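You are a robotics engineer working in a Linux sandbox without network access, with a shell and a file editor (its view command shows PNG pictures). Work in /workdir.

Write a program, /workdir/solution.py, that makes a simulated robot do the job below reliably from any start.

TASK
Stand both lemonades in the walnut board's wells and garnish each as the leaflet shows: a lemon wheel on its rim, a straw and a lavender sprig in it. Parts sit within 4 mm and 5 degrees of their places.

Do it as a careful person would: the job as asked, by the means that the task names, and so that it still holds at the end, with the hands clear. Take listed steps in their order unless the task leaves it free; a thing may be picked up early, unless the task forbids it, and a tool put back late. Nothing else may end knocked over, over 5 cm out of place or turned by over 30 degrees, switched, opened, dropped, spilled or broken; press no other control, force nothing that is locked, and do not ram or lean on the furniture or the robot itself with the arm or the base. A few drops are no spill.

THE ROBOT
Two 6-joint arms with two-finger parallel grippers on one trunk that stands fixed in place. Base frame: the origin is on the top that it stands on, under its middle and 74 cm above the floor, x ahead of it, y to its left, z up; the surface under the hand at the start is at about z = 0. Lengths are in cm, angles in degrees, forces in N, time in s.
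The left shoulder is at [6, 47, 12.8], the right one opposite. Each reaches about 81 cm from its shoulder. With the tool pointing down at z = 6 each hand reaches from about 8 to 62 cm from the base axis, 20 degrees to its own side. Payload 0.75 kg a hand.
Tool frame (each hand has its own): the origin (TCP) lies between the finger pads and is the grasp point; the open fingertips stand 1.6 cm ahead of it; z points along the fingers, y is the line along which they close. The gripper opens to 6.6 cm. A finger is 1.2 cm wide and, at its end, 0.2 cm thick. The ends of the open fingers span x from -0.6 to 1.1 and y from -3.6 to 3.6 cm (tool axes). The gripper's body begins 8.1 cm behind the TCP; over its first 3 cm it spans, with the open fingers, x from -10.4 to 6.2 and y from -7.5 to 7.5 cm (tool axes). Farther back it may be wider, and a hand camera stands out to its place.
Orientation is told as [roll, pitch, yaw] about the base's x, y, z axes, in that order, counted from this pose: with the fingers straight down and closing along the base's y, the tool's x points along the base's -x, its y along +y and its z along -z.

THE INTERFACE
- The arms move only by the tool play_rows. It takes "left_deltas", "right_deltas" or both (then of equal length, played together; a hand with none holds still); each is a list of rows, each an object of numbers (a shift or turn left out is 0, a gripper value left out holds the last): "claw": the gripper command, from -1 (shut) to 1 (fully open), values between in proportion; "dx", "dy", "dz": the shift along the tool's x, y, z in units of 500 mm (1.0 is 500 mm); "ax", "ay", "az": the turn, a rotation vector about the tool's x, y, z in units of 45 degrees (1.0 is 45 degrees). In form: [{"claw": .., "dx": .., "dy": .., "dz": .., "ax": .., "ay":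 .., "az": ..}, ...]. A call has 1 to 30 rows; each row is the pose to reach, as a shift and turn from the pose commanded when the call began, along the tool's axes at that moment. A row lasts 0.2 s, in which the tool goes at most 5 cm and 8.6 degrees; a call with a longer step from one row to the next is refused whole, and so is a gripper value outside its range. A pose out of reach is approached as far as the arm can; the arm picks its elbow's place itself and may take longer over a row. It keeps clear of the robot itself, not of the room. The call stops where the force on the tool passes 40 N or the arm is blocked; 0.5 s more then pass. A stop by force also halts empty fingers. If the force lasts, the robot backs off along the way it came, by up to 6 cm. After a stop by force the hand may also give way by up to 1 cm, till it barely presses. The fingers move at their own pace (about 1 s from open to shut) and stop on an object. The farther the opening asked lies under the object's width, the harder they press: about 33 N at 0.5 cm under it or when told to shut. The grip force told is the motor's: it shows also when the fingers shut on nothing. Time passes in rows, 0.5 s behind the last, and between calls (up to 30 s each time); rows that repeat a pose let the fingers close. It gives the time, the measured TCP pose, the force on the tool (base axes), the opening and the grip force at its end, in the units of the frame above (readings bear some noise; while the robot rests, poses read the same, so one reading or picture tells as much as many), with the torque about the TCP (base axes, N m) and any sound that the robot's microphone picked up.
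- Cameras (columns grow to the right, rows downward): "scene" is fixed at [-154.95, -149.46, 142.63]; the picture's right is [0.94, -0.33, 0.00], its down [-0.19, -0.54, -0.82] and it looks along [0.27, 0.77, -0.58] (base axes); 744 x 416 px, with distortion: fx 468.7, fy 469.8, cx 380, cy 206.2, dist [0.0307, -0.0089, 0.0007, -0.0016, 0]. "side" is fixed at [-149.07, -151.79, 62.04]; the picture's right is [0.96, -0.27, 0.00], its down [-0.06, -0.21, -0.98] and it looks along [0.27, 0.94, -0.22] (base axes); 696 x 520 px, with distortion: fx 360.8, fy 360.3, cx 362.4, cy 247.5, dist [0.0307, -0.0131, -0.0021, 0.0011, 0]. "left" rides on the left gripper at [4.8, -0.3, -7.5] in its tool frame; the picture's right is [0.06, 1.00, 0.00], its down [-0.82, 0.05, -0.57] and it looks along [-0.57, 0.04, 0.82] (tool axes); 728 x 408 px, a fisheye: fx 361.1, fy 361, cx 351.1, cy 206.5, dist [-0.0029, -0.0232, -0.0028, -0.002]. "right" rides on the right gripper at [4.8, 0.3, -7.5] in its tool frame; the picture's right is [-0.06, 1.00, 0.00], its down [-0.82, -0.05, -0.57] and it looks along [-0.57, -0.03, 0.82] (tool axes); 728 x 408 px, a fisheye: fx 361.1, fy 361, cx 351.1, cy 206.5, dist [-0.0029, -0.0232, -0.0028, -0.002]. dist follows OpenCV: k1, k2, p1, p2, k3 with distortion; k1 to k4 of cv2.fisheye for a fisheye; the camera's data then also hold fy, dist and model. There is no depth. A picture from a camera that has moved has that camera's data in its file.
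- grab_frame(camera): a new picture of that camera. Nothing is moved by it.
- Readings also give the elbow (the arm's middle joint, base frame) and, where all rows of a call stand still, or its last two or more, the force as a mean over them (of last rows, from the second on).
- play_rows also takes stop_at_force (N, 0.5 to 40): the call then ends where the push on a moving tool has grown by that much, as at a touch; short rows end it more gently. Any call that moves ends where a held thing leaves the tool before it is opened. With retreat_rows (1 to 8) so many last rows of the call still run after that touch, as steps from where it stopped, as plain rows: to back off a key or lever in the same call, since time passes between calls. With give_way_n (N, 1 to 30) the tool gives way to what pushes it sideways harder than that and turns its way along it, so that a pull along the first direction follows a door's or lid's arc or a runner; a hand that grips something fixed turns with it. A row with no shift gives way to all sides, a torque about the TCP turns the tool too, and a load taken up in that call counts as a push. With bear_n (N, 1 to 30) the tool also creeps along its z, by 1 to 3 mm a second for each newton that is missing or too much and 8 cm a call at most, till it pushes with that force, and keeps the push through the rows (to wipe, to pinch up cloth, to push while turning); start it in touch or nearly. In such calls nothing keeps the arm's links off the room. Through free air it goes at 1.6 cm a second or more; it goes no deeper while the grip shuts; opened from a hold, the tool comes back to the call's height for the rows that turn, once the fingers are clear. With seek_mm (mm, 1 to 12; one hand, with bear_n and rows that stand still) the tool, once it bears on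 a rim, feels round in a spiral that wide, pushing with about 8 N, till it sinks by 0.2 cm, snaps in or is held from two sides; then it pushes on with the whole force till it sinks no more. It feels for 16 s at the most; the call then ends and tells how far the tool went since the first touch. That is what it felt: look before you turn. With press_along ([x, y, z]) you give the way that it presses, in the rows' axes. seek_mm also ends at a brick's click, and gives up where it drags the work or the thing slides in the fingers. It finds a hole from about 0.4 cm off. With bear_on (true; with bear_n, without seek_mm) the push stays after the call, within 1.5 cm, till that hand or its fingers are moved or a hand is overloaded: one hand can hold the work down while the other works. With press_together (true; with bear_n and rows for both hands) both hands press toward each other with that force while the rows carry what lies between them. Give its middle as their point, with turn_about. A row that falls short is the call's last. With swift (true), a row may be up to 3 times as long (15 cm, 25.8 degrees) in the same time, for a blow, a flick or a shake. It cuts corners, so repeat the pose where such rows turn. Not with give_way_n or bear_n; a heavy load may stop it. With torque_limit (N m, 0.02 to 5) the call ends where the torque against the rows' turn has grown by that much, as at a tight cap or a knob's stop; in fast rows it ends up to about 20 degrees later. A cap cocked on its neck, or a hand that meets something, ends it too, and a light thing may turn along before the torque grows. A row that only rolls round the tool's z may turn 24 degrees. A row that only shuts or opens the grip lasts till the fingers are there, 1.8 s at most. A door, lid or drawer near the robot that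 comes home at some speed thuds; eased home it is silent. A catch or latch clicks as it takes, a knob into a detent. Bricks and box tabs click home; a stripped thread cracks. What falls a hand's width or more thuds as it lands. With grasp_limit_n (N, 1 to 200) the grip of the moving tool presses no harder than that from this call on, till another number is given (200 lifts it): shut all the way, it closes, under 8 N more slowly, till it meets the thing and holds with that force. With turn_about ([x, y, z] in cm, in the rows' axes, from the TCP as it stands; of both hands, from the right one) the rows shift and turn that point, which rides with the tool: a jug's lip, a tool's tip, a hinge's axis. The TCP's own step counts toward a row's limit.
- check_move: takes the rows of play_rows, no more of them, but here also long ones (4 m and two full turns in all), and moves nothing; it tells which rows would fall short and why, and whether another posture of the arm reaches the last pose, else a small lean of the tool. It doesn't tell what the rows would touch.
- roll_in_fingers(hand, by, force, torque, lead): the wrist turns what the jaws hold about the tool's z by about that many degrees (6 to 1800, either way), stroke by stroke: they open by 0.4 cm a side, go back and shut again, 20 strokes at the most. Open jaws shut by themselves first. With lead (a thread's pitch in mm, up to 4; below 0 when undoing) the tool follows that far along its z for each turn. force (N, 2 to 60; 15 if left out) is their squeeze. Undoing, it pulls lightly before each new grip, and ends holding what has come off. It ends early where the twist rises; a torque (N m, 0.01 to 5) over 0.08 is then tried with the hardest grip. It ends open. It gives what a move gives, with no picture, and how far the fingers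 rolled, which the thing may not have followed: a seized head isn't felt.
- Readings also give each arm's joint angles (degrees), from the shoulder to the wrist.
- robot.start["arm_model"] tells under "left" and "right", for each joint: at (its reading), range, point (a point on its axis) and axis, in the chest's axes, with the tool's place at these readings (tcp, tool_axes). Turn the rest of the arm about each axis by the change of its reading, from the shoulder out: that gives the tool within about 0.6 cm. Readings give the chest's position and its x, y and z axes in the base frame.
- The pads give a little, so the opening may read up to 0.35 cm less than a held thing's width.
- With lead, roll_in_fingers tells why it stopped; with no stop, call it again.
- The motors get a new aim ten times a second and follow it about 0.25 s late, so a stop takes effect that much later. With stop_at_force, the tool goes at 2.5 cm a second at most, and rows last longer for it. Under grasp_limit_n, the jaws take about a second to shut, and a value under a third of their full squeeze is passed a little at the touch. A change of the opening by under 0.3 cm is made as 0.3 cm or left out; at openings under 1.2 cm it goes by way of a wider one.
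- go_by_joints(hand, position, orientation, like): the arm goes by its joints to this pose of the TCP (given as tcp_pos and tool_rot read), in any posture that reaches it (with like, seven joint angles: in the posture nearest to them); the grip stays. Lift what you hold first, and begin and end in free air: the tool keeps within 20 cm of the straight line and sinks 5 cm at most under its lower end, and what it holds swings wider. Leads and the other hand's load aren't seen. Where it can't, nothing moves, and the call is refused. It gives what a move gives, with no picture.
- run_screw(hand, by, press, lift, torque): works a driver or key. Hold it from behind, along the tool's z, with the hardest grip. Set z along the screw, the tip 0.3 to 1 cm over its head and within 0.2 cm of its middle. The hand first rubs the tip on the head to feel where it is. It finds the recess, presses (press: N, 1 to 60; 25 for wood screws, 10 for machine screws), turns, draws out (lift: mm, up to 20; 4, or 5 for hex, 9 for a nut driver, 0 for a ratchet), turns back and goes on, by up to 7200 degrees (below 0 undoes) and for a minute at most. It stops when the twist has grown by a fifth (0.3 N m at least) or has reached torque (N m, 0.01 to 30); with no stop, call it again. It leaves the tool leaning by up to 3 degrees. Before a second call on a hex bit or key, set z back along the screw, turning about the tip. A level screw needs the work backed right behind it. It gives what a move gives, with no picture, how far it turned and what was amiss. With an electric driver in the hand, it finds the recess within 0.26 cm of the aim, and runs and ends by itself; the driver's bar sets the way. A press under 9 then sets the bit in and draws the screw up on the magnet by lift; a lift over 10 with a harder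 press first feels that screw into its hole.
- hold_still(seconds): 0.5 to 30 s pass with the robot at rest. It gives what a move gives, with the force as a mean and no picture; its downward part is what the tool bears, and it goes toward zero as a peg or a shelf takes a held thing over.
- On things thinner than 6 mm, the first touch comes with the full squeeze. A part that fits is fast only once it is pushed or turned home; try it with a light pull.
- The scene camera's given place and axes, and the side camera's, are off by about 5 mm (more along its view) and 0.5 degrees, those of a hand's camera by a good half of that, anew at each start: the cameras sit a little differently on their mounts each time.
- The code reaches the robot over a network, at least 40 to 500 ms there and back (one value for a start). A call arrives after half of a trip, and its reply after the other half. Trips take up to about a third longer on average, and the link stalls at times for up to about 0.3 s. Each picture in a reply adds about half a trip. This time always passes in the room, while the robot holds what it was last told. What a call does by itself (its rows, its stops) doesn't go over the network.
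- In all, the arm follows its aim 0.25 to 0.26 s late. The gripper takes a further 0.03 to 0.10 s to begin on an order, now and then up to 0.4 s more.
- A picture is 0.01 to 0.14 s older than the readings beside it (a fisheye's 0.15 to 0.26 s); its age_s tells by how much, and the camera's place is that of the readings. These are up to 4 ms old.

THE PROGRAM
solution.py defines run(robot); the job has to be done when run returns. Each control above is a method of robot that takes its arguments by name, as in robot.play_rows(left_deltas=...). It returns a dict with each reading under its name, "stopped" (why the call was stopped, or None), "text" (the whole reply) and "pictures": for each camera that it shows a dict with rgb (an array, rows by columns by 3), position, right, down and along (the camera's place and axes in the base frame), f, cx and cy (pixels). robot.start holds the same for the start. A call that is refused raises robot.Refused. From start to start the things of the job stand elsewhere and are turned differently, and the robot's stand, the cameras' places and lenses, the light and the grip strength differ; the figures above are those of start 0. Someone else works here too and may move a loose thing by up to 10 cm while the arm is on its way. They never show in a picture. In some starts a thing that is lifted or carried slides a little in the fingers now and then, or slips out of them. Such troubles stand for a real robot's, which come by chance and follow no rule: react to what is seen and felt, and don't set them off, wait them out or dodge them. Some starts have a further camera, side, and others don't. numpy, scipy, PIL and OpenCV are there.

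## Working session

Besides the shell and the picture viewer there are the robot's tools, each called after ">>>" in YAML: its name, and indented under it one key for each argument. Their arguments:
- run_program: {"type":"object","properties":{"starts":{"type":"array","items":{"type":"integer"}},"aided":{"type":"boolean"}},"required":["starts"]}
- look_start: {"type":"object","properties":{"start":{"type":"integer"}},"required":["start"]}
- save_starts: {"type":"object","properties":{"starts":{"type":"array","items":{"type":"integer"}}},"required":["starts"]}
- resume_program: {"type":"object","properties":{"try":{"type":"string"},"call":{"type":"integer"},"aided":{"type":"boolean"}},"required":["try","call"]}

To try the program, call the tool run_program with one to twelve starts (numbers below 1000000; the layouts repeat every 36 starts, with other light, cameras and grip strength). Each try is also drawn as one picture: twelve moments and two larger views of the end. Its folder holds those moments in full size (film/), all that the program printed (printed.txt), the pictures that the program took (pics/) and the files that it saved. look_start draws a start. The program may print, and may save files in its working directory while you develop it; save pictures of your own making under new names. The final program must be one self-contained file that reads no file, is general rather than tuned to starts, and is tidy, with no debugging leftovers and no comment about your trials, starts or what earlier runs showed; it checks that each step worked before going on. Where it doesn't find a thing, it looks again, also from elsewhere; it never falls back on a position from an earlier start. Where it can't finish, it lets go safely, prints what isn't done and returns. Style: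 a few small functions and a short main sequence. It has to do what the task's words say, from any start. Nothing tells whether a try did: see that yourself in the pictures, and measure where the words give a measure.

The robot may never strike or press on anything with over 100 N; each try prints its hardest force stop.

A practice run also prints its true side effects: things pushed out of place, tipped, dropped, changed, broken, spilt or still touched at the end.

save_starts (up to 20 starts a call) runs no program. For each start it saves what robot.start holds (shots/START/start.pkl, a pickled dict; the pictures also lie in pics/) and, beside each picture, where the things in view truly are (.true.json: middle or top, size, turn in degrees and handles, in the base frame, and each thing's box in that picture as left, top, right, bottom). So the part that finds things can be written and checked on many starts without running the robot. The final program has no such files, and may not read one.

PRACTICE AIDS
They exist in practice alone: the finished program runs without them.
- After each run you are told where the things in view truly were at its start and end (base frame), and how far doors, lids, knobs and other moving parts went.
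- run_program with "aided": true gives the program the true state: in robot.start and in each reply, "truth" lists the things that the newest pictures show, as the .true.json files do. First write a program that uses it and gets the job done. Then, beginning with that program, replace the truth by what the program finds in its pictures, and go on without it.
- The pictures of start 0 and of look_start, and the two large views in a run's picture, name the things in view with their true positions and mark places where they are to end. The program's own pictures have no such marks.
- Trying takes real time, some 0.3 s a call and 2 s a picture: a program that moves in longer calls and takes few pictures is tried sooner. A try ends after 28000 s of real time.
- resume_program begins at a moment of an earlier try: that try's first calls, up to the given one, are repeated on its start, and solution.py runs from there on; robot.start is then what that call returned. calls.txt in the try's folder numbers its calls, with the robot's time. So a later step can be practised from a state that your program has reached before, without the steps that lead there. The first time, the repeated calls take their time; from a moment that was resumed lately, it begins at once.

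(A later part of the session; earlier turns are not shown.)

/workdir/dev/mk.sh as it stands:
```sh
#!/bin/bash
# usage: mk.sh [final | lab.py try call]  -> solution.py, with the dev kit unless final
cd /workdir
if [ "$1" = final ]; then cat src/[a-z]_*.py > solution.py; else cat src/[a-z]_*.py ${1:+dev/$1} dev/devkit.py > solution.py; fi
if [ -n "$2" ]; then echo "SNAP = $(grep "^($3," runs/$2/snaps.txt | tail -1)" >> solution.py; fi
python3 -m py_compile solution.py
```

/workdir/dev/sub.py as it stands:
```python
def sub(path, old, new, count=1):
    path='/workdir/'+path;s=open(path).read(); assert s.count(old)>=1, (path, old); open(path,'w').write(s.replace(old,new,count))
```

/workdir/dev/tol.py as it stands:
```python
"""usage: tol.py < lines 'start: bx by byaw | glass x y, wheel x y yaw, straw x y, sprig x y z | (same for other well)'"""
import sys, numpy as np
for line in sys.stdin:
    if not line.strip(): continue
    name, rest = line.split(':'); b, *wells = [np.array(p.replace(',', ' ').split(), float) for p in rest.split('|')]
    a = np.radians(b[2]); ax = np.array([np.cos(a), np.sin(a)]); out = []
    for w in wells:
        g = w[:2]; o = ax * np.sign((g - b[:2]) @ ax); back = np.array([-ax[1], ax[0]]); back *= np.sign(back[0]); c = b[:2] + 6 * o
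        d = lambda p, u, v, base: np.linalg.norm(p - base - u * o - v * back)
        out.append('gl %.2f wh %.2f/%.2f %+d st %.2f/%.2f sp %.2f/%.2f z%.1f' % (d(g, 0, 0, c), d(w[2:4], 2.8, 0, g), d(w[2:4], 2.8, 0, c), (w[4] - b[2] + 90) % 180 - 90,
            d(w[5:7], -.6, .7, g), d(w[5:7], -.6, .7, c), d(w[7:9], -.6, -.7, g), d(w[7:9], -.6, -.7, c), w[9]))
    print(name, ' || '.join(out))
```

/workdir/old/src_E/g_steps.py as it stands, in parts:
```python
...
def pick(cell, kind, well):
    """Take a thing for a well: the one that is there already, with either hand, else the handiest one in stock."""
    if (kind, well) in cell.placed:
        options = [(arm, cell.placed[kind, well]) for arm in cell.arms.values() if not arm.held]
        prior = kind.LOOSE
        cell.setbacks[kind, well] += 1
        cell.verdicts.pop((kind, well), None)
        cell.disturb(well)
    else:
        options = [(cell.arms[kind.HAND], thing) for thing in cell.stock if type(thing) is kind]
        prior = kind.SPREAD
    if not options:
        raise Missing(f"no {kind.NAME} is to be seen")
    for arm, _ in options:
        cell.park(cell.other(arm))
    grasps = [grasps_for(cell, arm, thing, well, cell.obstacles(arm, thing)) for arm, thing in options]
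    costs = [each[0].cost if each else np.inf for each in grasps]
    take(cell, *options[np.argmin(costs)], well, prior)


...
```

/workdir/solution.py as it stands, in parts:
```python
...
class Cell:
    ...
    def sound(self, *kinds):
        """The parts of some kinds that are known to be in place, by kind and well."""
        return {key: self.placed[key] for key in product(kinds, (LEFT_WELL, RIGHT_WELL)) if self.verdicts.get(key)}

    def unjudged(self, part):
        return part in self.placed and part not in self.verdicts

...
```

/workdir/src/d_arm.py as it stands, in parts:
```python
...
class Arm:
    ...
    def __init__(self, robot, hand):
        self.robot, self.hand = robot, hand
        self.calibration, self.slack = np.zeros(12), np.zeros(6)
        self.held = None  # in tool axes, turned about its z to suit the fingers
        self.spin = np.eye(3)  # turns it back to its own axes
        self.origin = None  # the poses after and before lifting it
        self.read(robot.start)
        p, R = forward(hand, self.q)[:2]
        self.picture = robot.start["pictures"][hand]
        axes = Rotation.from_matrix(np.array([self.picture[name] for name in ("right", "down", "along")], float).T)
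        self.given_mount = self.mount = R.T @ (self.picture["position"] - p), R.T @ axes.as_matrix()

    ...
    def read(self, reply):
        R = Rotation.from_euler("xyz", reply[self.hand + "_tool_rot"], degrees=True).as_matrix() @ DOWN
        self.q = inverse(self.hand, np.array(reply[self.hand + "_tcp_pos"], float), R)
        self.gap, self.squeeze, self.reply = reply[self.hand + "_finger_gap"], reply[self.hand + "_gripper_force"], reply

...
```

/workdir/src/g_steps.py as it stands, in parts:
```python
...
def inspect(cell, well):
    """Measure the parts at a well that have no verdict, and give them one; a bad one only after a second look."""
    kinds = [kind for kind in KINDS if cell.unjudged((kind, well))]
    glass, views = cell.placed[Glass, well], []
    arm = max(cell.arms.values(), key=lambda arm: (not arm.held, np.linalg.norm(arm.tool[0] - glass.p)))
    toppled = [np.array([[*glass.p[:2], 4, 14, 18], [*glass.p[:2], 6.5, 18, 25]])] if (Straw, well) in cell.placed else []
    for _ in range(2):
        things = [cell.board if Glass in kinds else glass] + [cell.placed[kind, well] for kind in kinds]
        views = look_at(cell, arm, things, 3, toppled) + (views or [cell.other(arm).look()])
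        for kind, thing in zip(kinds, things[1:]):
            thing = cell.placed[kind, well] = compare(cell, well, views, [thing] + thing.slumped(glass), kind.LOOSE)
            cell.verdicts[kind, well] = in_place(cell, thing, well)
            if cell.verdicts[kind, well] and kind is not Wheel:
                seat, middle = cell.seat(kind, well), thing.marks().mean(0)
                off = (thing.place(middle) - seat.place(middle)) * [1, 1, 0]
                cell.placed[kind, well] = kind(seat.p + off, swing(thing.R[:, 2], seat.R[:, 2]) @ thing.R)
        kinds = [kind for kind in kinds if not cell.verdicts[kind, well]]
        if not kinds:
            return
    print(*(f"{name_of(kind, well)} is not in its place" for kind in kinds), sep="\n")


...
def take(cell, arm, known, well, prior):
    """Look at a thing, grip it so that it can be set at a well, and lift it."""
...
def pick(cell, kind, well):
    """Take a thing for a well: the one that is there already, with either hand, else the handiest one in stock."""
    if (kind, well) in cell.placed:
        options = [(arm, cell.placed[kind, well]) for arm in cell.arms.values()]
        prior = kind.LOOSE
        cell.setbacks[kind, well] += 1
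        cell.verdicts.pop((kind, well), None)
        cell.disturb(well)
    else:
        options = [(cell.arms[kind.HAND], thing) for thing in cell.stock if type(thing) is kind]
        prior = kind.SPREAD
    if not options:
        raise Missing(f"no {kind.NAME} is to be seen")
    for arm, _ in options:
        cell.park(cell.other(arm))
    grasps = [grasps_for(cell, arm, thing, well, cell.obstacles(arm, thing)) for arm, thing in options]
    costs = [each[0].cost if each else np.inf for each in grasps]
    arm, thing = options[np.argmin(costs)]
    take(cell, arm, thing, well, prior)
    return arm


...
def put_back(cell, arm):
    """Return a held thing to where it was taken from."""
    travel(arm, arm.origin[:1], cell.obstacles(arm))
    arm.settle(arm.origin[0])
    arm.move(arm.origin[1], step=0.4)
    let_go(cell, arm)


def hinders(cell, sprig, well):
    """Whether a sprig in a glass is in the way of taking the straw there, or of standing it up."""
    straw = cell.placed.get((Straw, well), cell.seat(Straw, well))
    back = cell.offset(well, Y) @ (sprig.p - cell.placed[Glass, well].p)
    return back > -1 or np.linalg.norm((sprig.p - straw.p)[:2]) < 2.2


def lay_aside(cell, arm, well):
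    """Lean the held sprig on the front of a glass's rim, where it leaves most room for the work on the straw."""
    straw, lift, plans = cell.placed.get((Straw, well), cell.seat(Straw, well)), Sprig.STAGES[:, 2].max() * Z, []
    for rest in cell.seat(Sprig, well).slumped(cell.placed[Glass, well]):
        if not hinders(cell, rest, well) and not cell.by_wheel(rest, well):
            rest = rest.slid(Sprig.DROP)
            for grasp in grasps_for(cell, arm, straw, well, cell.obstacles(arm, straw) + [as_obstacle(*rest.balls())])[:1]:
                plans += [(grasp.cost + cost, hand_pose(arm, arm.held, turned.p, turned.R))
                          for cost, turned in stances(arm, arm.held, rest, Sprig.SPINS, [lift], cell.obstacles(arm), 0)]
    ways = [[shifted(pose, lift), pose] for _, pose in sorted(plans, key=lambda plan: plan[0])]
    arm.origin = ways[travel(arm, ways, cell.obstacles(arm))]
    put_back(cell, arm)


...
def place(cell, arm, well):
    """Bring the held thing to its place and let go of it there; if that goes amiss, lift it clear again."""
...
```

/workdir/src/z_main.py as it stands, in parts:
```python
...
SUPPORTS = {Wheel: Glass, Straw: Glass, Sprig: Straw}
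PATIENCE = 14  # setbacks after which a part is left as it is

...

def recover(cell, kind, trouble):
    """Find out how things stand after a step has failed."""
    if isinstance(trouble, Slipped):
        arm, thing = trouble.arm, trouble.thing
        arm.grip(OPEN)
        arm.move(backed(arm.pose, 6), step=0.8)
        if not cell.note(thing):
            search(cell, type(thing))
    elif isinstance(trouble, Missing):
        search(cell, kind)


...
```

```bash
cd /workdir; cat > /tmp/ed3.py <<'EOF'
exec(open('dev/sub.py').read())
s=open('src/z_main.py').read()
a=s.index('PATIENCE = 14');b=s.index('def recover')
s=s[:a]+'''PATIENCE = 12  # setbacks after which a part is left as it is


def advance(cell, kind, well):
    """Take the next step toward having one part in its place. A sprig has to make way for a straw that fell."""
    holder = next((arm for arm in cell.arms.values() if arm.held), None)
    load = holder and type(holder.held)
    if cell.unjudged((kind, well)):
        inspect(cell, well)
    elif load is kind and (load, well) not in cell.placed:
        place(cell, holder, well)
    elif load is Sprig and kind is Straw and (load, well) not in cell.placed:
        lay_aside(cell, holder, well)
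    elif load:
        put_back(cell, holder)
    elif kind is Straw and (Sprig, well) in cell.placed and hinders(cell, cell.placed[Sprig, well], well):
        cell.setbacks[kind, well] += 1
        pick(cell, Sprig, well)
    else:
        pick(cell, kind, well)


'''+s[b:]
open('src/z_main.py','w').write(s)
sub('src/g_steps.py','''    arm, thing = options[np.argmin(costs)]
    take(cell, arm, thing, well, prior)
    return arm
''','''    take(cell, *options[np.argmin(costs)], well, prior)
''')
sub('src/g_steps.py','''key=lambda plan: plan[0])]
    arm.origin''','''key=lambda plan: plan[0])] + [arm.origin]
    arm.origin''')
sub('src/g_steps.py','''    toppled = [np.array([[*glass.p[:2], 4, 14, 18], [*glass.p[:2], 6.5, 18, 25]])] if (Straw, well) in cell.placed else []
''','''    toppled = [np.array([[*each.p[:2], 4, 14, 18], [*each.p[:2], 6.5, 18, 25]])
               for (_, at), each in cell.sound(Glass).items() if (Straw, at) in cell.placed]
''')
sub('src/d_arm.py','''self.origin = None  # the poses after and before lifting it''','''self.origin = None  # the poses above and at the place where it can be left''')
EOF
python3 /tmp/ed3.py; dev/mk.sh final; awk 'length>125' solution.py | head; time (timeout 400 python3 dev/t_mend.py 16 21 > /tmp/a.txt 2>&1 & timeout 400 python3 dev/smoke.py 17 5 > /tmp/b.txt 2>&1; wait); cat /tmp/a.txt /tmp/b.txt | cut -c1-330
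```

```text
16 0 -9 -60 OK t 496 low 2.7 str-l | lav-l rest[-1.4 -2.5] str-l lav-l
16 1 43 -71 OK t 526 low 2.7 str-r | lav-r rest[-1.4 -2.5] str-r lav-r
21 0 14 31 OK t 488 low 2.6 str-l | lav-l rest[-1.4 -2.5] str-l lav-l
21 1 47 72 OK t 522 low 2.7 str-r | lav-r rest[-1.4 -2.5] str-r lav-r
17 | placed 8 ok 8 setbacks 0 t 1033 calls 683 pics 196 cpu 68 | straw w1 z20.3 apart 34 dist [29, 29] elev [12, 12] [1.0, 1.0] | lavend w1 z23.8 apart 33 dist [28, 29] elev [5, 5] [1.0, 1.0]
5 | placed 8 ok 8 setbacks 0 t 1041 calls 687 pics 196 cpu 66 | glass w1 z12.2 apart 28 dist [21, 17] elev [12, 13] [1.0, 0.8] | straw w1 z20.3 apart 34 dist [30, 28] elev [8, 12] [1.0, 1.0] | lavend w1 z23.6 apart 33 dist [31, 28] elev [1, 6] [1.0, 1.0]
real	2m17.505s
user	4m16.207s
sys	0m3.552s
```

```bash
cd /workdir; dev/mk.sh final; cp solution.py old/final_F.py; rm -rf old/src_F; cp -r src old/src_F; grep -n -e 'open(' -e pickle -e 'say(' -e truth solution.py; wc -l solution.py; python3 -m pyflakes solution.py 2>/dev/null | head
```

```text
1762 solution.py
```

>>> run_program:
  starts: [73,77,79,80,87,91,92,97,98,124,125,129]

```text
start 73: the program ran to its end; ended at 1707 s after 1106 calls; force stops 0; side effects: none; picture: runs/131_start73/film.png
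truly, at the start (base frame, cm): walnut serving board middle [15.5, -6.9, 0.9], turned -90.0 degrees; slim lemonade glass middle [7.0, 14.1, 7.5], turned -61.0 degrees; slit lemon wheel middle [7.3, -26.2, 3.2], turned -4.0 degrees; copper straw middle [23.4, -28.9, 10.6], turned -108.0 degrees; cut lavender sprig middle [27.2, 5.2, 11.2], turned -105.0 degrees; slim lemonade glass middle [7.8, 25.9, 7.5], turned -58.0 degrees; slit lemon wheel middle [6.9, -31.8, 3.2], turned -4.0 degrees; copper straw middle [21.7, -34.2, 10.6], turned -108.0 degrees; cut lavender sprig middle [33.3, 17.7, 11.2], turned -90.0 degrees; bamboo straw holder middle [22.6, -31.5, 2.5], turned -108.0 degrees; steel garnish dish middle [10.4, -29.2, 1.8], turned -94.0 degrees; leaflet middle [44.4, -11.8, 13.3], turned -98.0 degrees; white bud vase middle [32.2, 20.0, 3.5], turned -88.0 degrees
truly, at the end (base frame, cm): walnut serving board middle [15.5, -6.9, 0.9], turned -90.0 degrees; slim lemonade glass middle [15.6, -0.9, 8.3], turned -67.0 degrees; slit lemon wheel middle [15.4, 1.7, 15.4], turned 90.0 degrees; copper straw middle [16.2, -12.3, 12.0], turned -93.0 degrees; cut lavender sprig middle [14.8, -12.3, 13.5], turned -34.0 degrees; slim lemonade glass middle [15.5, -12.9, 8.3], turned -52.0 degrees; slit lemon wheel middle [15.5, -15.7, 15.4], turned 89.0 degrees; copper straw middle [16.1, -1.4, 12.0], turned -40.0 degrees; cut lavender sprig middle [14.8, -1.4, 13.5], turned -41.0 degrees; bamboo straw holder middle [22.6, -31.5, 2.5], turned -109.0 degrees; steel garnish dish middle [10.4, -29.2, 1.8], turned -94.0 degrees; white bud vase middle [32.2, 20.0, 3.5], turned -88.0 degrees; white bud vase middle [27.2, 7.8, 3.5], turned -104.0 degrees; leaflet middle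 [44.4, -11.8, 13.3], turned -98.0 degrees
the glass has slipped out of the fingers
the straw is not where it was

start 77: the program ran to its end; ended at 1686 s after 999 calls; force stops 0; side effects: none; picture: runs/131_start77/film.png
truly, at the start (base frame, cm): walnut serving board middle [19.0, -1.5, 0.9], turned -74.0 degrees; slim lemonade glass middle [15.9, 17.1, 7.5], turned -84.0 degrees; slit lemon wheel middle [5.9, -21.8, 3.2], turned 5.0 degrees; copper straw middle [25.4, -20.8, 10.6], turned -117.0 degrees; cut lavender sprig middle [35.0, 20.7, 11.2], turned -93.0 degrees; slim lemonade glass middle [1.3, 22.1, 7.5], turned -53.0 degrees; slit lemon wheel middle [6.3, -27.4, 3.2], turned 5.0 degrees; copper straw middle [22.9, -25.8, 10.6], turned -117.0 degrees; cut lavender sprig middle [16.8, 27.2, 11.2], turned -103.0 degrees; leaflet middle [44.5, -9.1, 13.3], turned -94.0 degrees; bamboo straw holder middle [24.1, -23.3, 2.5], turned -117.0 degrees; white bud vase middle [34.5, 23.2, 3.5], turned -92.0 degrees; steel garnish dish middle [9.4, -24.3, 1.8], turned -85.0 degrees; white bud vase middle [16.2, 29.7, 3.5], turned -101.0 degrees
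truly, at the end (base frame, cm): walnut serving board middle [19.0, -1.5, 0.9], turned -74.0 degrees; slim lemonade glass middle [17.3, 4.2, 8.3], turned -178.0 degrees; slit lemon wheel middle [16.4, 6.7, 15.4], turned -72.0 degrees; copper straw middle [21.0, -6.6, 12.0], turned -95.0 degrees; cut lavender sprig middle [16.7, 3.4, 13.5], turned 2.0 degrees; slim lemonade glass middle [20.7, -7.4, 8.3], turned -14.0 degrees; slit lemon wheel middle [21.5, -10.0, 15.4], turned 107.0 degrees; copper straw middle [17.9, 3.9, 12.0], turned -76.0 degrees; cut lavender sprig middle [19.7, -6.9, 13.5], turned -34.0 degrees; white bud vase middle [16.2, 29.7, 3.5], turned -101.0 degrees; bamboo straw holder middle [24.1, -23.3, 2.5], turned -117.0 degrees; steel garnish dish middle [9.5, -24.3, 1.8], turned -85.0 degrees; white bud vase middle [34.5, 23.2, 3.5], turned -92.0 degrees

start 79: the program ran to its end; ended at 1763 s after 1047 calls; force stops 0; side effects: none; picture: runs/131_start79/film.png
truly, at the start (base frame, cm): walnut serving board middle [16.0, 1.9, 0.9], turned -77.0 degrees; slim lemonade glass middle [2.0, 10.3, 7.5], turned -110.0 degrees; slit lemon wheel middle [14.5, -26.0, 3.2], turned 17.0 degrees; copper straw middle [38.9, -18.8, 10.6], turned -91.0 degrees; cut lavender sprig middle [34.3, 7.5, 11.2], turned -97.0 degrees; slim lemonade glass middle [14.0, 22.7, 7.5], turned -75.0 degrees; slit lemon wheel middle [16.2, -31.3, 3.2], turned 17.0 degrees; copper straw middle [38.8, -24.4, 10.6], turned -91.0 degrees; cut lavender sprig middle [24.8, 24.9, 11.2], turned -124.0 degrees; white bud vase middle [34.0, 10.0, 3.5], turned -96.0 degrees; leaflet middle [50.3, 7.6, 13.3], turned -85.0 degrees; bamboo straw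 holder middle [38.8, -21.6, 2.5], turned -91.0 degrees; steel garnish dish middle [18.6, -27.7, 1.8], turned -73.0 degrees; white bud vase middle [25.2, 27.4, 3.5], turned -122.0 degrees
truly, at the end (base frame, cm): walnut serving board middle [16.0, 1.9, 0.9], turned -77.0 degrees; slim lemonade glass middle [14.7, 7.7, 8.3], turned -93.0 degrees; slit lemon wheel middle [14.1, 10.3, 15.4], turned 102.0 degrees; copper straw middle [18.0, -3.2, 12.0], turned -36.0 degrees; cut lavender sprig middle [14.0, 7.3, 13.5], turned -82.0 degrees; slim lemonade glass middle [17.5, -4.1, 8.3], turned -73.0 degrees; slit lemon wheel middle [18.2, -6.7, 15.4], turned 103.0 degrees; copper straw middle [15.4, 7.2, 12.0], turned -26.0 degrees; cut lavender sprig middle [16.5, -3.5, 13.5], turned -120.0 degrees; white bud vase middle [25.2, 27.4, 3.5], turned -122.0 degrees; steel garnish dish middle [18.6, -27.7, 1.8], turned -73.0 degrees; bamboo straw holder middle [38.8, -21.6, 2.5], turned -91.0 degrees; white bud vase middle [34.0, 10.0, 3.5], turned -96.0 degrees

start 80: the program ran to its end; ended at 1907 s after 1107 calls; force stops 0; side effects: none; picture: runs/131_start80/film.png
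truly, at the start (base frame, cm): walnut serving board middle [23.8, 0.3, 0.9], turned -67.0 degrees; slim lemonade glass middle [0.2, 19.8, 7.5], turned -96.0 degrees; slit lemon wheel middle [9.9, -24.8, 3.2], turned -30.0 degrees; copper straw middle [28.0, -19.5, 10.6], turned -118.0 degrees; cut lavender sprig middle [27.7, 19.5, 11.2], turned -91.0 degrees; slim lemonade glass middle [9.9, 24.4, 7.5], turned -85.0 degrees; slit lemon wheel middle [7.1, -29.6, 3.2], turned -30.0 degrees; copper straw middle [25.3, -24.4, 10.6], turned -118.0 degrees; cut lavender sprig middle [15.9, 31.7, 11.2], turned -108.0 degrees; white bud vase middle [27.1, 22.0, 3.5], turned -90.0 degrees; bamboo straw holder middle [26.7, -22.0, 2.5], turned -118.0 degrees; leaflet middle [47.2, 5.1, 13.3], turned -93.0 degrees; white bud vase middle [15.5, 34.3, 3.5], turned -106.0 degrees; steel garnish dish middle [11.4, -28.9, 1.8], turned -120.0 degrees
truly, at the end (base frame, cm): walnut serving board middle [23.8, 0.3, 0.9], turned -67.0 degrees; slim lemonade glass middle [26.3, -5.3, 8.3], turned -19.0 degrees; slit lemon wheel middle [27.3, -7.9, 15.4], turned -60.0 degrees; copper straw middle [26.6, -4.3, 12.0], turned -116.0 degrees; cut lavender sprig middle [25.4, -4.9, 13.5], turned 0.0 degrees; slim lemonade glass middle [21.7, 5.9, 8.3], turned -102.0 degrees; slit lemon wheel middle [20.8, 8.4, 15.4], turned 113.0 degrees; copper straw middle [22.3, 5.6, 12.0], turned -94.0 degrees; cut lavender sprig middle [21.1, 5.1, 13.5], turned -5.0 degrees; white bud vase middle [15.6, 34.3, 3.5], turned -106.0 degrees; steel garnish dish middle [11.4, -28.9, 1.8], turned -120.0 degrees; bamboo straw holder middle [26.7, -22.0, 2.5], turned -118.0 degrees; white bud vase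 middle [27.1, 22.0, 3.5], turned -90.0 degrees
the right straw is not in its place

start 87: the program ran to its end; ended at 1959 s after 1020 calls; force stops 0; side effects: none; picture: runs/131_start87/film.png
truly, at the start (base frame, cm): walnut serving board middle [16.4, -4.0, 0.9], turned -78.0 degrees; slim lemonade glass middle [-2.9, 16.0, 7.5], turned -58.0 degrees; slit lemon wheel middle [-0.7, -28.0, 3.2], turned 30.0 degrees; copper straw middle [18.1, -30.7, 10.6], turned -86.0 degrees; cut lavender sprig middle [8.7, 19.2, 11.2], turned -125.0 degrees; slim lemonade glass middle [9.8, 33.2, 7.5], turned -86.0 degrees; slit lemon wheel middle [2.1, -32.8, 3.2], turned 30.0 degrees; copper straw middle [18.6, -36.3, 10.6], turned -86.0 degrees; cut lavender sprig middle [25.4, 17.8, 11.2], turned -102.0 degrees; leaflet middle [45.7, -2.8, 13.3], turned -83.0 degrees; white bud vase middle [24.9, 20.3, 3.5], turned -100.0 degrees; bamboo straw holder middle [18.4, -33.5, 2.5], turned -86.0 degrees; white bud vase middle [9.6, 21.6, 3.5], turned -124.0 degrees; steel garnish dish middle [3.6, -28.7, 1.8], turned -60.0 degrees
truly, at the end (base frame, cm): walnut serving board middle [16.4, -4.0, 0.9], turned -78.0 degrees; slim lemonade glass middle [17.8, -10.0, 8.3], turned -33.0 degrees; slit lemon wheel middle [14.7, 4.6, 15.4], turned 103.0 degrees; copper straw middle [15.8, 1.3, 12.0], turned 13.0 degrees; cut lavender sprig middle [14.5, 1.2, 13.5], turned -19.0 degrees; slim lemonade glass middle [15.2, 1.9, 8.3], turned 142.0 degrees; slit lemon wheel middle [18.4, -12.6, 15.4], turned -79.0 degrees; copper straw middle [18.1, -9.1, 12.0], turned -5.0 degrees; cut lavender sprig middle [17.0, -9.5, 13.5], turned -49.0 degrees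; bamboo straw holder middle [18.4, -33.5, 2.5], turned -86.0 degrees; white bud vase middle [9.6, 21.6, 3.5], turned -124.0 degrees; white bud vase middle [24.9, 20.3, 3.5], turned -100.0 degrees; steel garnish dish middle [3.6, -28.7, 1.8], turned -60.0 degrees

start 91: the program ran to its end; ended at 2573 s after 1504 calls; force stops 0; side effects: none; picture: runs/131_start91/film.png
truly, at the start (base frame, cm): walnut serving board middle [15.2, 1.0, 0.9], turned -78.0 degrees; slim lemonade glass middle [10.3, 20.0, 7.5], turned -84.0 degrees; slit lemon wheel middle [9.9, -22.2, 3.2], turned 3.0 degrees; copper straw middle [31.9, -20.9, 10.6], turned -124.0 degrees; cut lavender sprig middle [30.3, 12.6, 11.2], turned -73.0 degrees; slim lemonade glass middle [8.1, 29.7, 7.5], turned -120.0 degrees; slit lemon wheel middle [10.1, -27.8, 3.2], turned 3.0 degrees; copper straw middle [28.7, -25.5, 10.6], turned -124.0 degrees; cut lavender sprig middle [27.1, 26.6, 11.2], turned -85.0 degrees; leaflet middle [48.3, 12.8, 13.3], turned -80.0 degrees; white bud vase middle [28.9, 14.7, 3.5], turned -72.0 degrees; bamboo straw holder middle [30.3, -23.2, 2.5], turned -124.0 degrees; white bud vase middle [25.8, 28.8, 3.5], turned -83.0 degrees; steel garnish dish middle [13.3, -24.8, 1.8], turned -87.0 degrees
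truly, at the end (base frame, cm): walnut serving board middle [15.2, 1.0, 0.9], turned -78.0 degrees; slim lemonade glass middle [14.0, 6.8, 8.3], turned -66.0 degrees; slit lemon wheel middle [17.0, -7.5, 15.4], turned -78.0 degrees; copper straw middle [16.9, -3.9, 12.0], turned -92.0 degrees; cut lavender sprig middle [15.5, -4.5, 13.5], turned -58.0 degrees; slim lemonade glass middle [16.4, -4.9, 8.3], turned -138.0 degrees; slit lemon wheel middle [13.5, 9.5, 15.4], turned -77.0 degrees; copper straw middle [14.7, 6.3, 12.0], turned -92.0 degrees; cut lavender sprig middle [13.4, 6.2, 13.5], turned -22.0 degrees; white bud vase middle [25.8, 28.8, 3.5], turned -83.0 degrees; steel garnish dish middle [13.4, -24.8, 1.8], turned -88.0 degrees; bamboo straw holder middle [30.3, -23.2, 2.5], turned -125.0 degrees; white bud vase middle [28.9, 14.7, 3.5], turned -72.0 degrees
the lemon wheel is not where it was
the left straw is not in its place
the right lavender sprig is not in its place
the left lavender sprig is not in its place

start 92: the program ran to its end; ended at 1569 s after 977 calls; force stops 0; side effects: none; picture: runs/131_start92/film.png
truly, at the start (base frame, cm): walnut serving board middle [14.0, -3.1, 0.9], turned -86.0 degrees; slim lemonade glass middle [-2.8, 14.1, 7.5], turned -98.0 degrees; slit lemon wheel middle [-0.1, -23.3, 3.2], turned -5.0 degrees; copper straw middle [14.8, -22.3, 10.6], turned -86.0 degrees; cut lavender sprig middle [24.4, 9.1, 11.2], turned -95.0 degrees; slim lemonade glass middle [9.5, 19.6, 7.5], turned -100.0 degrees; slit lemon wheel middle [-0.6, -28.9, 3.2], turned -5.0 degrees; copper straw middle [15.1, -27.9, 10.6], turned -86.0 degrees; cut lavender sprig middle [20.7, 26.3, 11.2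], turned -128.0 degrees; bamboo straw holder middle [14.9, -25.1, 2.5], turned -86.0 degrees; leaflet middle [42.7, -8.4, 13.3], turned -81.0 degrees; white bud vase middle [21.3, 28.8, 3.5], turned -126.0 degrees; steel garnish dish middle [3.0, -26.4, 1.8], turned -95.0 degrees
truly, at the end (base frame, cm): walnut serving board middle [14.0, -3.1, 0.9], turned -86.0 degrees; slim lemonade glass middle [13.5, 2.8, 8.3], turned -63.0 degrees; slit lemon wheel middle [14.8, -12.0, 15.4], turned -87.0 degrees; copper straw middle [15.0, -8.5, 12.0], turned -89.0 degrees; cut lavender sprig middle [13.7, -8.7, 13.5], turned -31.0 degrees; slim lemonade glass middle [14.5, -9.3, 8.3], turned -92.0 degrees; slit lemon wheel middle [13.6, 5.4, 15.4], turned -87.0 degrees; copper straw middle [14.2, 2.2, 12.0], turned -91.0 degrees; cut lavender sprig middle [12.9, 2.1, 13.5], turned -120.0 degrees; white bud vase middle [21.3, 28.8, 3.5], turned -126.0 degrees; bamboo straw holder middle [15.0, -25.0, 2.5], turned -87.0 degrees; steel garnish dish middle [3.0, -26.4, 1.8], turned -95.0 degrees; white bud vase middle [23.9, 11.6, 3.5], turned -94.0 degrees; leaflet middle [42.7, -8.4, 13.3], turned -81.0 degrees

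start 97: the program ran to its end; ended at 1870 s after 989 calls; force stops 0; side effects: none; picture: runs/131_start97/film.png
truly, at the start (base frame, cm): walnut serving board middle [23.2, 1.2, 0.9], turned -93.0 degrees; slim lemonade glass middle [0.1, 14.6, 7.5], turned -88.0 degrees; slit lemon wheel middle [3.0, -20.6, 3.2], turned -19.0 degrees; copper straw middle [26.2, -19.6, 10.6], turned -63.0 degrees; cut lavender sprig middle [18.8, 24.7, 11.2], turned -109.0 degrees; slim lemonade glass middle [15.2, 35.7, 7.5], turned -110.0 degrees; slit lemon wheel middle [1.2, -25.9, 3.2], turned -19.0 degrees; copper straw middle [28.8, -24.5, 10.6], turned -63.0 degrees; cut lavender sprig middle [30.2, 24.9, 11.2], turned -77.0 degrees; white bud vase middle [28.6, 26.9, 3.5], turned -75.0 degrees; leaflet middle [48.7, 2.5, 13.3], turned -100.0 degrees; white bud vase middle [19.0, 27.3, 3.5], turned -108.0 degrees; bamboo straw holder middle [27.5, -22.1, 2.5], turned -63.0 degrees
truly, at the end (base frame, cm): walnut serving board middle [23.2, 1.2, 0.9], turned -93.0 degrees; slim lemonade glass middle [23.0, -4.9, 8.3], turned -42.0 degrees; slit lemon wheel middle [23.7, 9.9, 15.4], turned -93.0 degrees; copper straw middle [23.6, -4.0, 12.0], turned -47.0 degrees; cut lavender sprig middle [22.9, 6.8, 13.5], turned -6.0 degrees; slim lemonade glass middle [23.6, 7.2, 8.3], turned 121.0 degrees; slit lemon wheel middle [22.9, -7.5, 15.4], turned -93.0 degrees; copper straw middle [24.2, 6.6, 12.0], turned -32.0 degrees; cut lavender sprig middle [22.2, -4.0, 13.5], turned -23.0 degrees; white bud vase middle [19.0, 27.3, 3.5], turned -108.0 degrees; white bud vase middle [28.6, 26.9, 3.5], turned -75.0 degrees; bamboo straw holder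 middle [27.5, -22.0, 2.5], turned -63.0 degrees; steel garnish dish middle [5.3, -24.4, 1.8], turned -109.0 degrees

start 98: the program ran to its end; ended at 1618 s after 992 calls; force stops 0; side effects: none; picture: runs/131_start98/film.png
truly, at the start (base frame, cm): walnut serving board middle [24.1, -0.6, 0.9], turned -60.0 degrees; slim lemonade glass middle [5.6, 20.5, 7.5], turned -103.0 degrees; slit lemon wheel middle [6.8, -23.1, 3.2], turned 12.0 degrees; copper straw middle [33.1, -21.2, 10.6], turned -114.0 degrees; cut lavender sprig middle [20.3, 20.7, 11.2], turned -82.0 degrees; slim lemonade glass middle [10.8, 30.9, 7.5], turned -82.0 degrees; slit lemon wheel middle [8.0, -28.6, 3.2], turned 12.0 degrees; copper straw middle [30.8, -26.4, 10.6], turned -114.0 degrees; cut lavender sprig middle [29.7, 21.7, 11.2], turned -94.0 degrees; bamboo straw holder middle [32.0, -23.8, 2.5], turned -114.0 degrees; white bud vase middle [28.8, 24.1, 3.5], turned -92.0 degrees; leaflet middle [50.5, -7.2, 13.3], turned -93.0 degrees; white bud vase middle [19.3, 23.1, 3.5], turned -81.0 degrees; steel garnish dish middle [10.6, -25.2, 1.8], turned -78.0 degrees
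truly, at the end (base frame, cm): walnut serving board middle [24.1, -0.6, 0.9], turned -60.0 degrees; slim lemonade glass middle [27.2, -5.9, 8.3], turned -75.0 degrees; slit lemon wheel middle [19.9, 6.8, 15.4], turned 121.0 degrees; copper straw middle [27.6, -5.0, 12.0], turned -93.0 degrees; cut lavender sprig middle [26.2, -5.5, 13.5], turned -5.0 degrees; slim lemonade glass middle [21.1, 4.4, 8.3], turned -99.0 degrees; slit lemon wheel middle [28.6, -8.3, 15.4], turned 121.0 degrees; copper straw middle [22.0, 4.3, 12.0], turned -41.0 degrees; cut lavender sprig middle [20.8, 3.7, 13.5], turned -17.0 degrees; white bud vase middle [19.3, 23.1, 3.5], turned -81.0 degrees; white bud vase middle [28.8, 24.1, 3.5], turned -92.0 degrees; steel garnish dish middle [10.6, -25.2, 1.8], turned -78.0 degrees; bamboo straw holder middle [32.0, -23.8, 2.5], turned -114.0 degrees

start 124: the program ran to its end; ended at 2405 s after 1224 calls; force stops 0; side effects: none; picture: runs/131_start124/film.png
truly, at the start (base frame, cm): walnut serving board middle [18.1, 0.2, 0.9], turned -98.0 degrees; slim lemonade glass middle [1.8, 11.4, 7.5], turned -68.0 degrees; slit lemon wheel middle [5.1, -23.0, 3.2], turned -20.0 degrees; copper straw middle [22.0, -24.1, 10.6], turned -87.0 degrees; cut lavender sprig middle [19.1, 23.2, 11.2], turned -98.0 degrees; slim lemonade glass middle [9.3, 32.5, 7.5], turned -103.0 degrees; slit lemon wheel middle [3.1, -28.2, 3.2], turned -20.0 degrees; copper straw middle [22.3, -29.7, 10.6], turned -87.0 degrees; cut lavender sprig middle [33.3, 32.7, 11.2], turned -88.0 degrees; leaflet middle [46.2, -4.5, 13.3], turned -97.0 degrees; white bud vase middle [18.7, 25.8, 3.5], turned -97.0 degrees; bamboo straw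 holder middle [22.1, -26.9, 2.5], turned -87.0 degrees; white bud vase middle [32.1, 35.0, 3.5], turned -86.0 degrees; steel garnish dish middle [7.3, -26.7, 1.8], turned -110.0 degrees
truly, at the end (base frame, cm): walnut serving board middle [18.1, 0.2, 0.9], turned -98.0 degrees; slim lemonade glass middle [17.4, -5.8, 8.3], turned -30.0 degrees; slit lemon wheel middle [19.1, 8.7, 15.4], turned -96.0 degrees; copper straw middle [18.1, -5.1, 12.0], turned -71.0 degrees; cut lavender sprig middle [16.8, -5.2, 13.5], turned -69.0 degrees; slim lemonade glass middle [19.0, 6.0, 8.3], turned -167.0 degrees; slit lemon wheel middle [17.0, -8.5, 15.4], turned -99.0 degrees; copper straw middle [19.5, 5.4, 12.0], turned -81.0 degrees; cut lavender sprig middle [18.1, 5.6, 13.5], turned -19.0 degrees; bamboo straw holder middle [22.1, -26.9, 2.5], turned -87.0 degrees; white bud vase middle [18.7, 25.8, 3.5], turned -97.0 degrees; white bud vase middle [32.1, 35.0, 3.5], turned -86.0 degrees; steel garnish dish middle [7.2, -26.7, 1.8], turned -110.0 degrees
no glass is to be seen
the right lavender sprig is not in its place

start 125: the program ran to its end; ended at 1750 s after 1069 calls; force stops 0; side effects: none; picture: runs/131_start125/film.png
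truly, at the start (base frame, cm): walnut serving board middle [17.5, 3.2, 0.9], turned -84.0 degrees; slim lemonade glass middle [2.6, 12.8, 7.5], turned -97.0 degrees; slit lemon wheel middle [8.5, -17.3, 3.2], turned -18.0 degrees; copper straw middle [22.8, -18.5, 10.6], turned -94.0 degrees; cut lavender sprig middle [28.2, 17.6, 11.2], turned -96.0 degrees; slim lemonade glass middle [3.1, 33.2, 7.5], turned -92.0 degrees; slit lemon wheel middle [6.8, -22.6, 3.2], turned -18.0 degrees; copper straw middle [22.4, -24.1, 10.6], turned -94.0 degrees; cut lavender sprig middle [19.2, 23.4, 11.2], turned -83.0 degrees; white bud vase middle [27.8, 20.1, 3.5], turned -94.0 degrees; white bud vase middle [17.8, 25.6, 3.5], turned -81.0 degrees; leaflet middle [44.8, -5.5, 13.3], turned -81.0 degrees; bamboo straw holder middle [22.6, -21.3, 2.5], turned -94.0 degrees
truly, at the end (base frame, cm): walnut serving board middle [17.5, 3.2, 0.9], turned -84.0 degrees; slim lemonade glass middle [18.1, -2.8, 8.3], turned -90.0 degrees; slit lemon wheel middle [16.6, 11.8, 15.4], turned 95.0 degrees; copper straw middle [18.8, -2.0, 12.0], turned -92.0 degrees; cut lavender sprig middle [15.8, 8.5, 13.5], turned 5.0 degrees; slim lemonade glass middle [16.7, 9.1, 8.3], turned 155.0 degrees; slit lemon wheel middle [18.6, -5.5, 15.4], turned -85.0 degrees; copper straw middle [17.2, 8.6, 12.0], turned -27.0 degrees; cut lavender sprig middle [17.5, -2.1, 13.5], turned -29.0 degrees; white bud vase middle [17.8, 25.6, 3.5], turned -81.0 degrees; bamboo straw holder middle [22.6, -21.3, 2.5], turned -94.0 degrees; white bud vase middle [27.8, 20.1, 3.5], turned -94.0 degrees; steel garnish dish middle [10.8, -21.0, 1.8], turned -108.0 degrees
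the straw has slipped out of the fingers

start 129: the program ran to its end; ended at 1714 s after 1015 calls; force stops 0; side effects: none; picture: runs/131_start129/film.png
truly, at the start (base frame, cm): walnut serving board middle [16.9, -0.9, 0.9], turned -92.0 degrees; slim lemonade glass middle [12.9, 20.5, 7.5], turned -100.0 degrees; slit lemon wheel middle [8.1, -19.1, 3.2], turned 3.0 degrees; copper straw middle [23.2, -21.0, 10.6], turned -61.0 degrees; cut lavender sprig middle [25.5, 18.8, 11.2], turned -83.0 degrees; slim lemonade glass middle [16.8, 32.0, 7.5], turned -82.0 degrees; slit lemon wheel middle [8.3, -24.7, 3.2], turned 3.0 degrees; copper straw middle [26.0, -25.9, 10.6], turned -61.0 degrees; cut lavender sprig middle [29.6, 28.5, 11.2], turned -58.0 degrees; white bud vase middle [24.5, 21.2, 3.5], turned -82.0 degrees; bamboo straw holder middle [24.6, -23.5, 2.5], turned -61.0 degrees; white bud vase middle [27.5, 29.9, 3.5], turned -56.0 degrees; leaflet middle [50.7, 6.3, 13.3], turned -89.0 degrees; steel garnish dish middle [11.5, -21.8, 1.8], turned -87.0 degrees
truly, at the end (base frame, cm): walnut serving board middle [16.9, -0.9, 0.9], turned -92.0 degrees; slim lemonade glass middle [16.7, -7.0, 8.3], turned -96.0 degrees; slit lemon wheel middle [17.6, 7.8, 15.4], turned 88.0 degrees; copper straw middle [17.2, -6.3, 12.0], turned -47.0 degrees; cut lavender sprig middle [16.5, 4.5, 13.5], turned -3.0 degrees; slim lemonade glass middle [17.3, 5.1, 8.3], turned -59.0 degrees; slit lemon wheel middle [16.5, -9.7, 15.4], turned 89.0 degrees; copper straw middle [18.0, 4.5, 12.0], turned -30.0 degrees; cut lavender sprig middle [15.9, -6.2, 13.5], turned -34.0 degrees; white bud vase middle [27.5, 29.9, 3.5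], turned -56.0 degrees; bamboo straw holder middle [24.6, -23.5, 2.5], turned -61.0 degrees; white bud vase middle [24.5, 21.2, 3.5], turned -82.0 degrees; steel garnish dish middle [11.5, -21.8, 1.8], turned -87.0 degrees
```

```bash
cd /workdir; cat > dev/r131.txt <<'EOF'
73: 15.5 -6.9 -90 | 15.6 -0.9, 15.4 1.7 90, 16.1 -1.4, 14.8 -1.4 13.5 | 15.5 -12.9, 15.5 -15.7 89, 16.2 -12.3, 14.8 -12.3 13.5
77: 19.0 -1.5 -74 | 17.3 4.2, 16.4 6.7 -72, 17.9 3.9, 16.7 3.4 13.5 | 20.7 -7.4, 21.5 -10.0 107, 21.0 -6.6, 19.7 -6.9 13.5
79: 16.0 1.9 -77 | 14.7 7.7, 14.1 10.3 102, 15.4 7.2, 14.0 7.3 13.5 | 17.5 -4.1, 18.2 -6.7 103, 18.0 -3.2, 16.5 -3.5 13.5
80: 23.8 0.3 -67 | 21.7 5.9, 20.8 8.4 113, 22.3 5.6, 21.1 5.1 13.5 | 26.3 -5.3, 27.3 -7.9 -60, 26.6 -4.3, 25.4 -4.9 13.5
87: 16.4 -4.0 -78 | 15.2 1.9, 14.7 4.6 103, 15.8 1.3, 14.5 1.2 13.5 | 17.8 -10.0, 18.4 -12.6 -79, 18.1 -9.1, 17.0 -9.5 13.5
91: 15.2 1.0 -78 | 14.0 6.8, 13.5 9.5 -77, 14.7 6.3, 13.4 6.2 13.5 | 16.4 -4.9, 17.0 -7.5 -78, 16.9 -3.9, 15.5 -4.5 13.5
92: 14.0 -3.1 -86 | 13.5 2.8, 13.6 5.4 -87, 14.2 2.2, 12.9 2.1 13.5 | 14.5 -9.3, 14.8 -12.0 -87, 15.0 -8.5, 13.7 -8.7 13.5
97: 23.2 1.2 -93 | 23.6 7.2, 23.7 9.9 -93, 24.2 6.6, 22.9 6.8 13.5 | 23.0 -4.9, 22.9 -7.5 -93, 23.6 -4.0, 22.2 -4.0 13.5
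98: 24.1 -0.6 -60 | 21.1 4.4, 19.9 6.8 121, 22.0 4.3, 20.8 3.7 13.5 | 27.2 -5.9, 28.6 -8.3 121, 27.6 -5.0, 26.2 -5.5 13.5
124: 18.1 0.2 -98 | 19.0 6.0, 19.1 8.7 -96, 19.5 5.4, 18.1 5.6 13.5 | 17.4 -5.8, 17.0 -8.5 -99, 18.1 -5.1, 16.8 -5.2 13.5
125: 17.5 3.2 -84 | 16.7 9.1, 16.6 11.8 95, 17.2 8.6, 15.8 8.5 13.5 | 18.1 -2.8, 18.6 -5.5 -85, 18.8 -2.0, 17.5 -2.1 13.5
129: 16.9 -0.9 -92 | 17.3 5.1, 17.6 7.8 88, 18.0 4.5, 16.5 4.5 13.5 | 16.7 -7.0, 16.5 -9.7 89, 17.2 -6.3, 15.9 -6.2 13.5
EOF
python3 dev/tol.py < dev/r131.txt; ls runs/131_start80 runs/131_start80/film; for n in 73 80 91 124 125; do echo == $n; cat runs/131_start$n/printed.txt; done; cat shots/88/pics/000_scene.true.json | head -c 1800
```

```text
73 gl 0.10 wh 0.28/0.22 +0 st 0.22/0.14 sp 0.14/0.10 z13.5 || gl 0.00 wh 0.00/0.00 -1 st 0.00/0.00 sp 0.00/0.00 z13.5
77 gl 0.08 wh 0.23/0.31 +2 st 0.25/0.28 sp 0.10/0.17 z13.5 || gl 0.14 wh 0.10/0.08 +1 st 0.21/0.19 sp 0.20/0.12 z13.5
79 gl 0.07 wh 0.13/0.19 -1 st 0.14/0.14 sp 0.37/0.31 z13.5 || gl 0.22 wh 0.15/0.22 +0 st 0.16/0.10 sp 0.25/0.04 z13.5
80 gl 0.26 wh 0.21/0.44 +0 st 0.28/0.07 sp 0.19/0.12 z13.5 || gl 0.17 wh 0.10/0.12 +7 st 0.21/0.11 sp 0.12/0.14 z13.5
87 gl 0.06 wh 0.09/0.13 +1 st 0.26/0.21 sp 0.14/0.11 z13.5 || gl 0.20 wh 0.14/0.17 -1 st 0.31/0.11 sp 0.06/0.18 z13.5
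91 gl 0.08 wh 0.09/0.17 +1 st 0.12/0.14 sp 0.14/0.06 z13.5 || gl 0.06 wh 0.14/0.11 +0 st 0.27/0.26 sp 0.10/0.16 z13.5
92 gl 0.12 wh 0.35/0.35 -1 st 0.06/0.18 sp 0.08/0.14 z13.5 || gl 0.23 wh 0.14/0.22 -1 st 0.22/0.10 sp 0.08/0.17 z13.5
97 gl 0.09 wh 0.11/0.10 +0 st 0.08/0.05 sp 0.17/0.21 z13.5 || gl 0.16 wh 0.20/0.18 +0 st 0.36/0.23 sp 0.30/0.16 z13.5
98 gl 0.20 wh 0.20/0.30 +1 st 0.07/0.13 sp 0.17/0.03 z13.5 || gl 0.14 wh 0.02/0.13 +1 st 0.10/0.21 sp 0.25/0.13 z13.5
124 gl 0.16 wh 0.30/0.31 +2 st 0.14/0.07 sp 0.16/0.07 z13.5 || gl 0.15 wh 0.07/0.13 -1 st 0.22/0.16 sp 0.09/0.21 z13.5
125 gl 0.19 wh 0.21/0.15 -1 st 0.26/0.43 sp 0.28/0.44 z13.5 || gl 0.04 wh 0.22/0.19 -1 st 0.15/0.10 sp 0.24/0.19 z13.5
129 gl 0.19 wh 0.22/0.40 +0 st 0.03/0.21 sp 0.08/0.11 z13.5 || gl 0.10 wh 0.14/0.09 +1 st 0.25/0.21 sp 0.21/0.13 z13.5
runs/131_start80:
calls.txt
film
film.png
pics
printed.txt
solution.py

runs/131_start80/film:
00_0s.png
01_61s.png
02_116s.png
03_168s.png
04_276s.png
05_434s.png
06_670s.png
07_877s.png
08_1086s.png
09_1276s.png
10_1572s.png
11_1907s.png
== 73
the glass has slipped out of the fingers
the straw is not where it was
== 80
the right straw is not in its place
== 91
the lemon wheel is not where it was
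the left straw is not in its place
the right lavender sprig is not in its place
the left lavender sprig is not in its place
== 124
no glass is to be seen
the right lavender sprig is not in its place
== 125
the straw has slipped out of the fingers
{"time_s": 0.0, "things": [{"name": "walnut serving board", "centre": [18.1, 0.2, 0.9], "size": [25.0, 12.0, 1.7], "yaw": -98.0, "tilt": 0, "foot_top_z": [0.0, 1.7], "box": [580, 213, 627, 245]}, {"name": "slim lemonade glass", "centre": [1.8, 11.4, 7.5], "size": [5.8, 5.8, 15.0], "yaw": -68.0, "tilt": 0, "foot_top_z": [0.0, 15.0], "box": [556, 194, 572, 223]}, {"name": "slit lemon wheel", "centre": [5.1, -23.0, 3.2], "size": [5.0, 0.7, 4.9], "yaw": -20.0, "tilt": 0, "foot_top_z": [0.8, 5.7], "box": [607, 253, 620, 262]}, {"name": "copper straw", "centre": [22.0, -24.1, 10.6], "size": [0.8, 0.8, 20.0], "yaw": -87.0, "tilt": 0, "foot_top_z": [0.6, 20.6], "box": [648, 224, 664, 253]}, {"name": "cut lavender sprig", "centre": [19.1, 23.2, 11.2], "size": [1.2, 1.2, 23.0], "yaw": -98.0, "tilt": 23, "foot_top_z": [0.3, 22.0], "box": [579, 175, 595, 193]}, {"name": "slim lemonade glass", "centre": [9.3, 32.5, 7.5], "size": [5.8, 5.8, 15.0], "yaw": -103.0, "tilt": 0, "foot_top_z": [0.0, 15.0], "box": [547, 173, 563, 200]}, {"name": "slit lemon wheel", "centre": [3.1, -28.2, 3.2], "size": [5.0, 0.7, 4.9], "yaw": -20.0, "tilt": 0, "foot_top_z": [0.8, 5.7], "box": [611, 262, 625, 271]}, {"name": "copper straw", "centre": [22.3, -29.7, 10.6], "size": [0.8, 0.8, 20.0], "yaw": -87.0, "tilt": 0, "foot_top_z": [0.6, 20.6], "box": [657, 232, 676, 261]}, {"name": "cut lavender sprig", "centre": [33.3, 32.7, 11.2], "size": [1.2, 1.2, 23.0], "yaw": -88.0, "tilt": 23, "foot_top_z": [0.3, 22.1], "box": [591, 163, 607, 181]}, {"name": "leaflet", "centre":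 [46.2, -4.5, 13.3], "size": [42.0, 19.3, 26.5], "yaw": -97.0, "tilt": 0, "foot_top_z": [0.0, 26.5], "box": [615, 163, 726, 256]}, {"name": "white bud vase", "centre": [18.7, 25.8, 3.5], "size": [5.0, 5.0, 7.0], "yaw": -97.0, "tilt": 0, "foot
```

View /workdir/runs/131_start80/film.png

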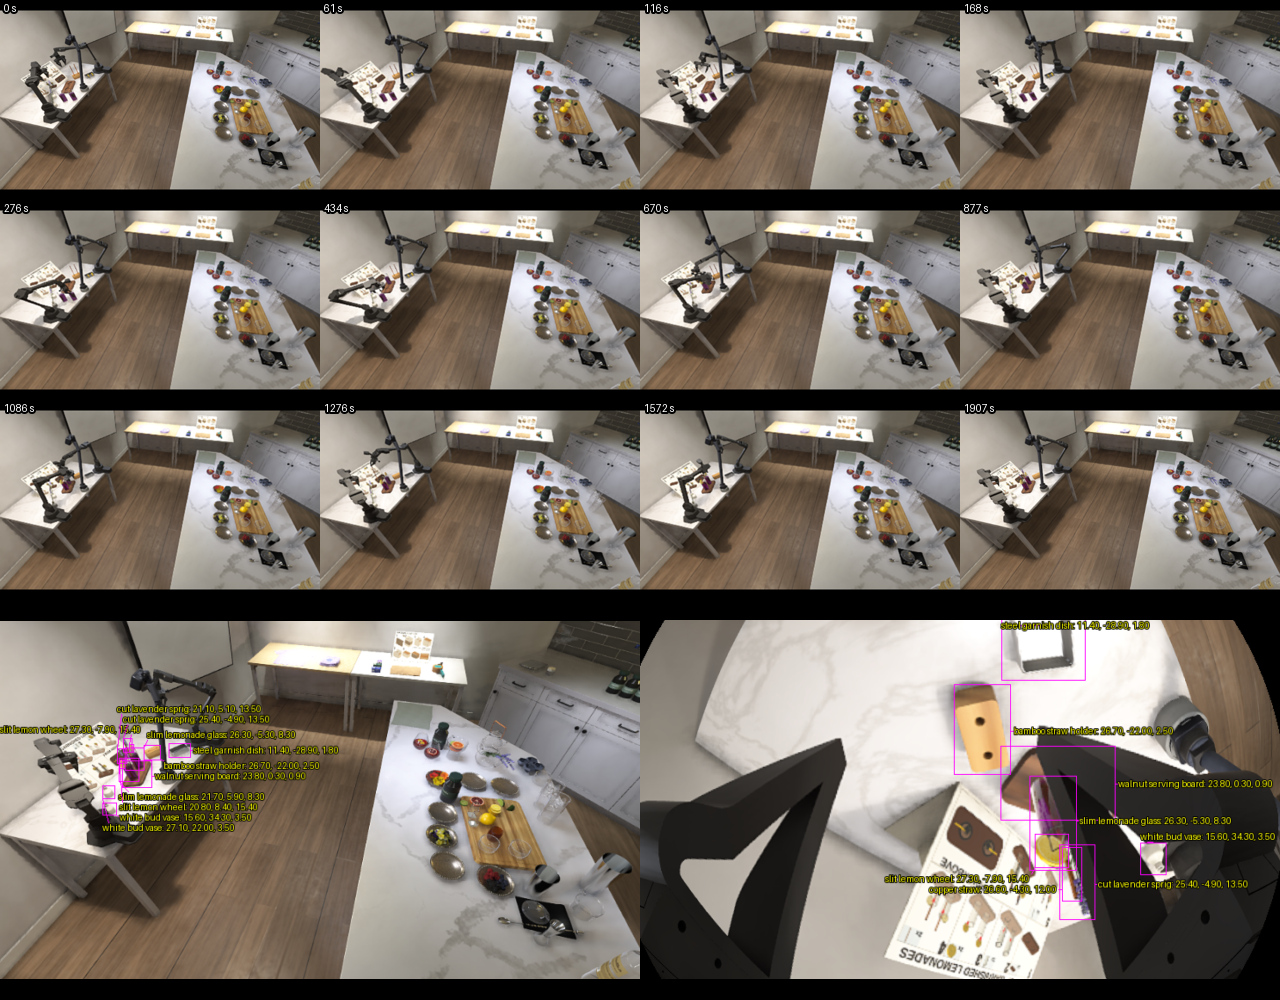

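>>> save_starts:
  starts: [80,125,124,91]

```text
shots/80: start.pkl, pics/000_scene.true.json, pics/000_right.true.json, pics/000_left.true.json, pics/000_side.true.json
shots/125: start.pkl, pics/000_scene.true.json, pics/000_right.true.json, pics/000_left.true.json, pics/000_side.true.json
shots/124: start.pkl, pics/000_scene.true.json, pics/000_right.true.json, pics/000_left.true.json, pics/000_side.true.json
shots/91: start.pkl, pics/000_scene.true.json, pics/000_right.true.json, pics/000_left.true.json, pics/000_side.true.json
```

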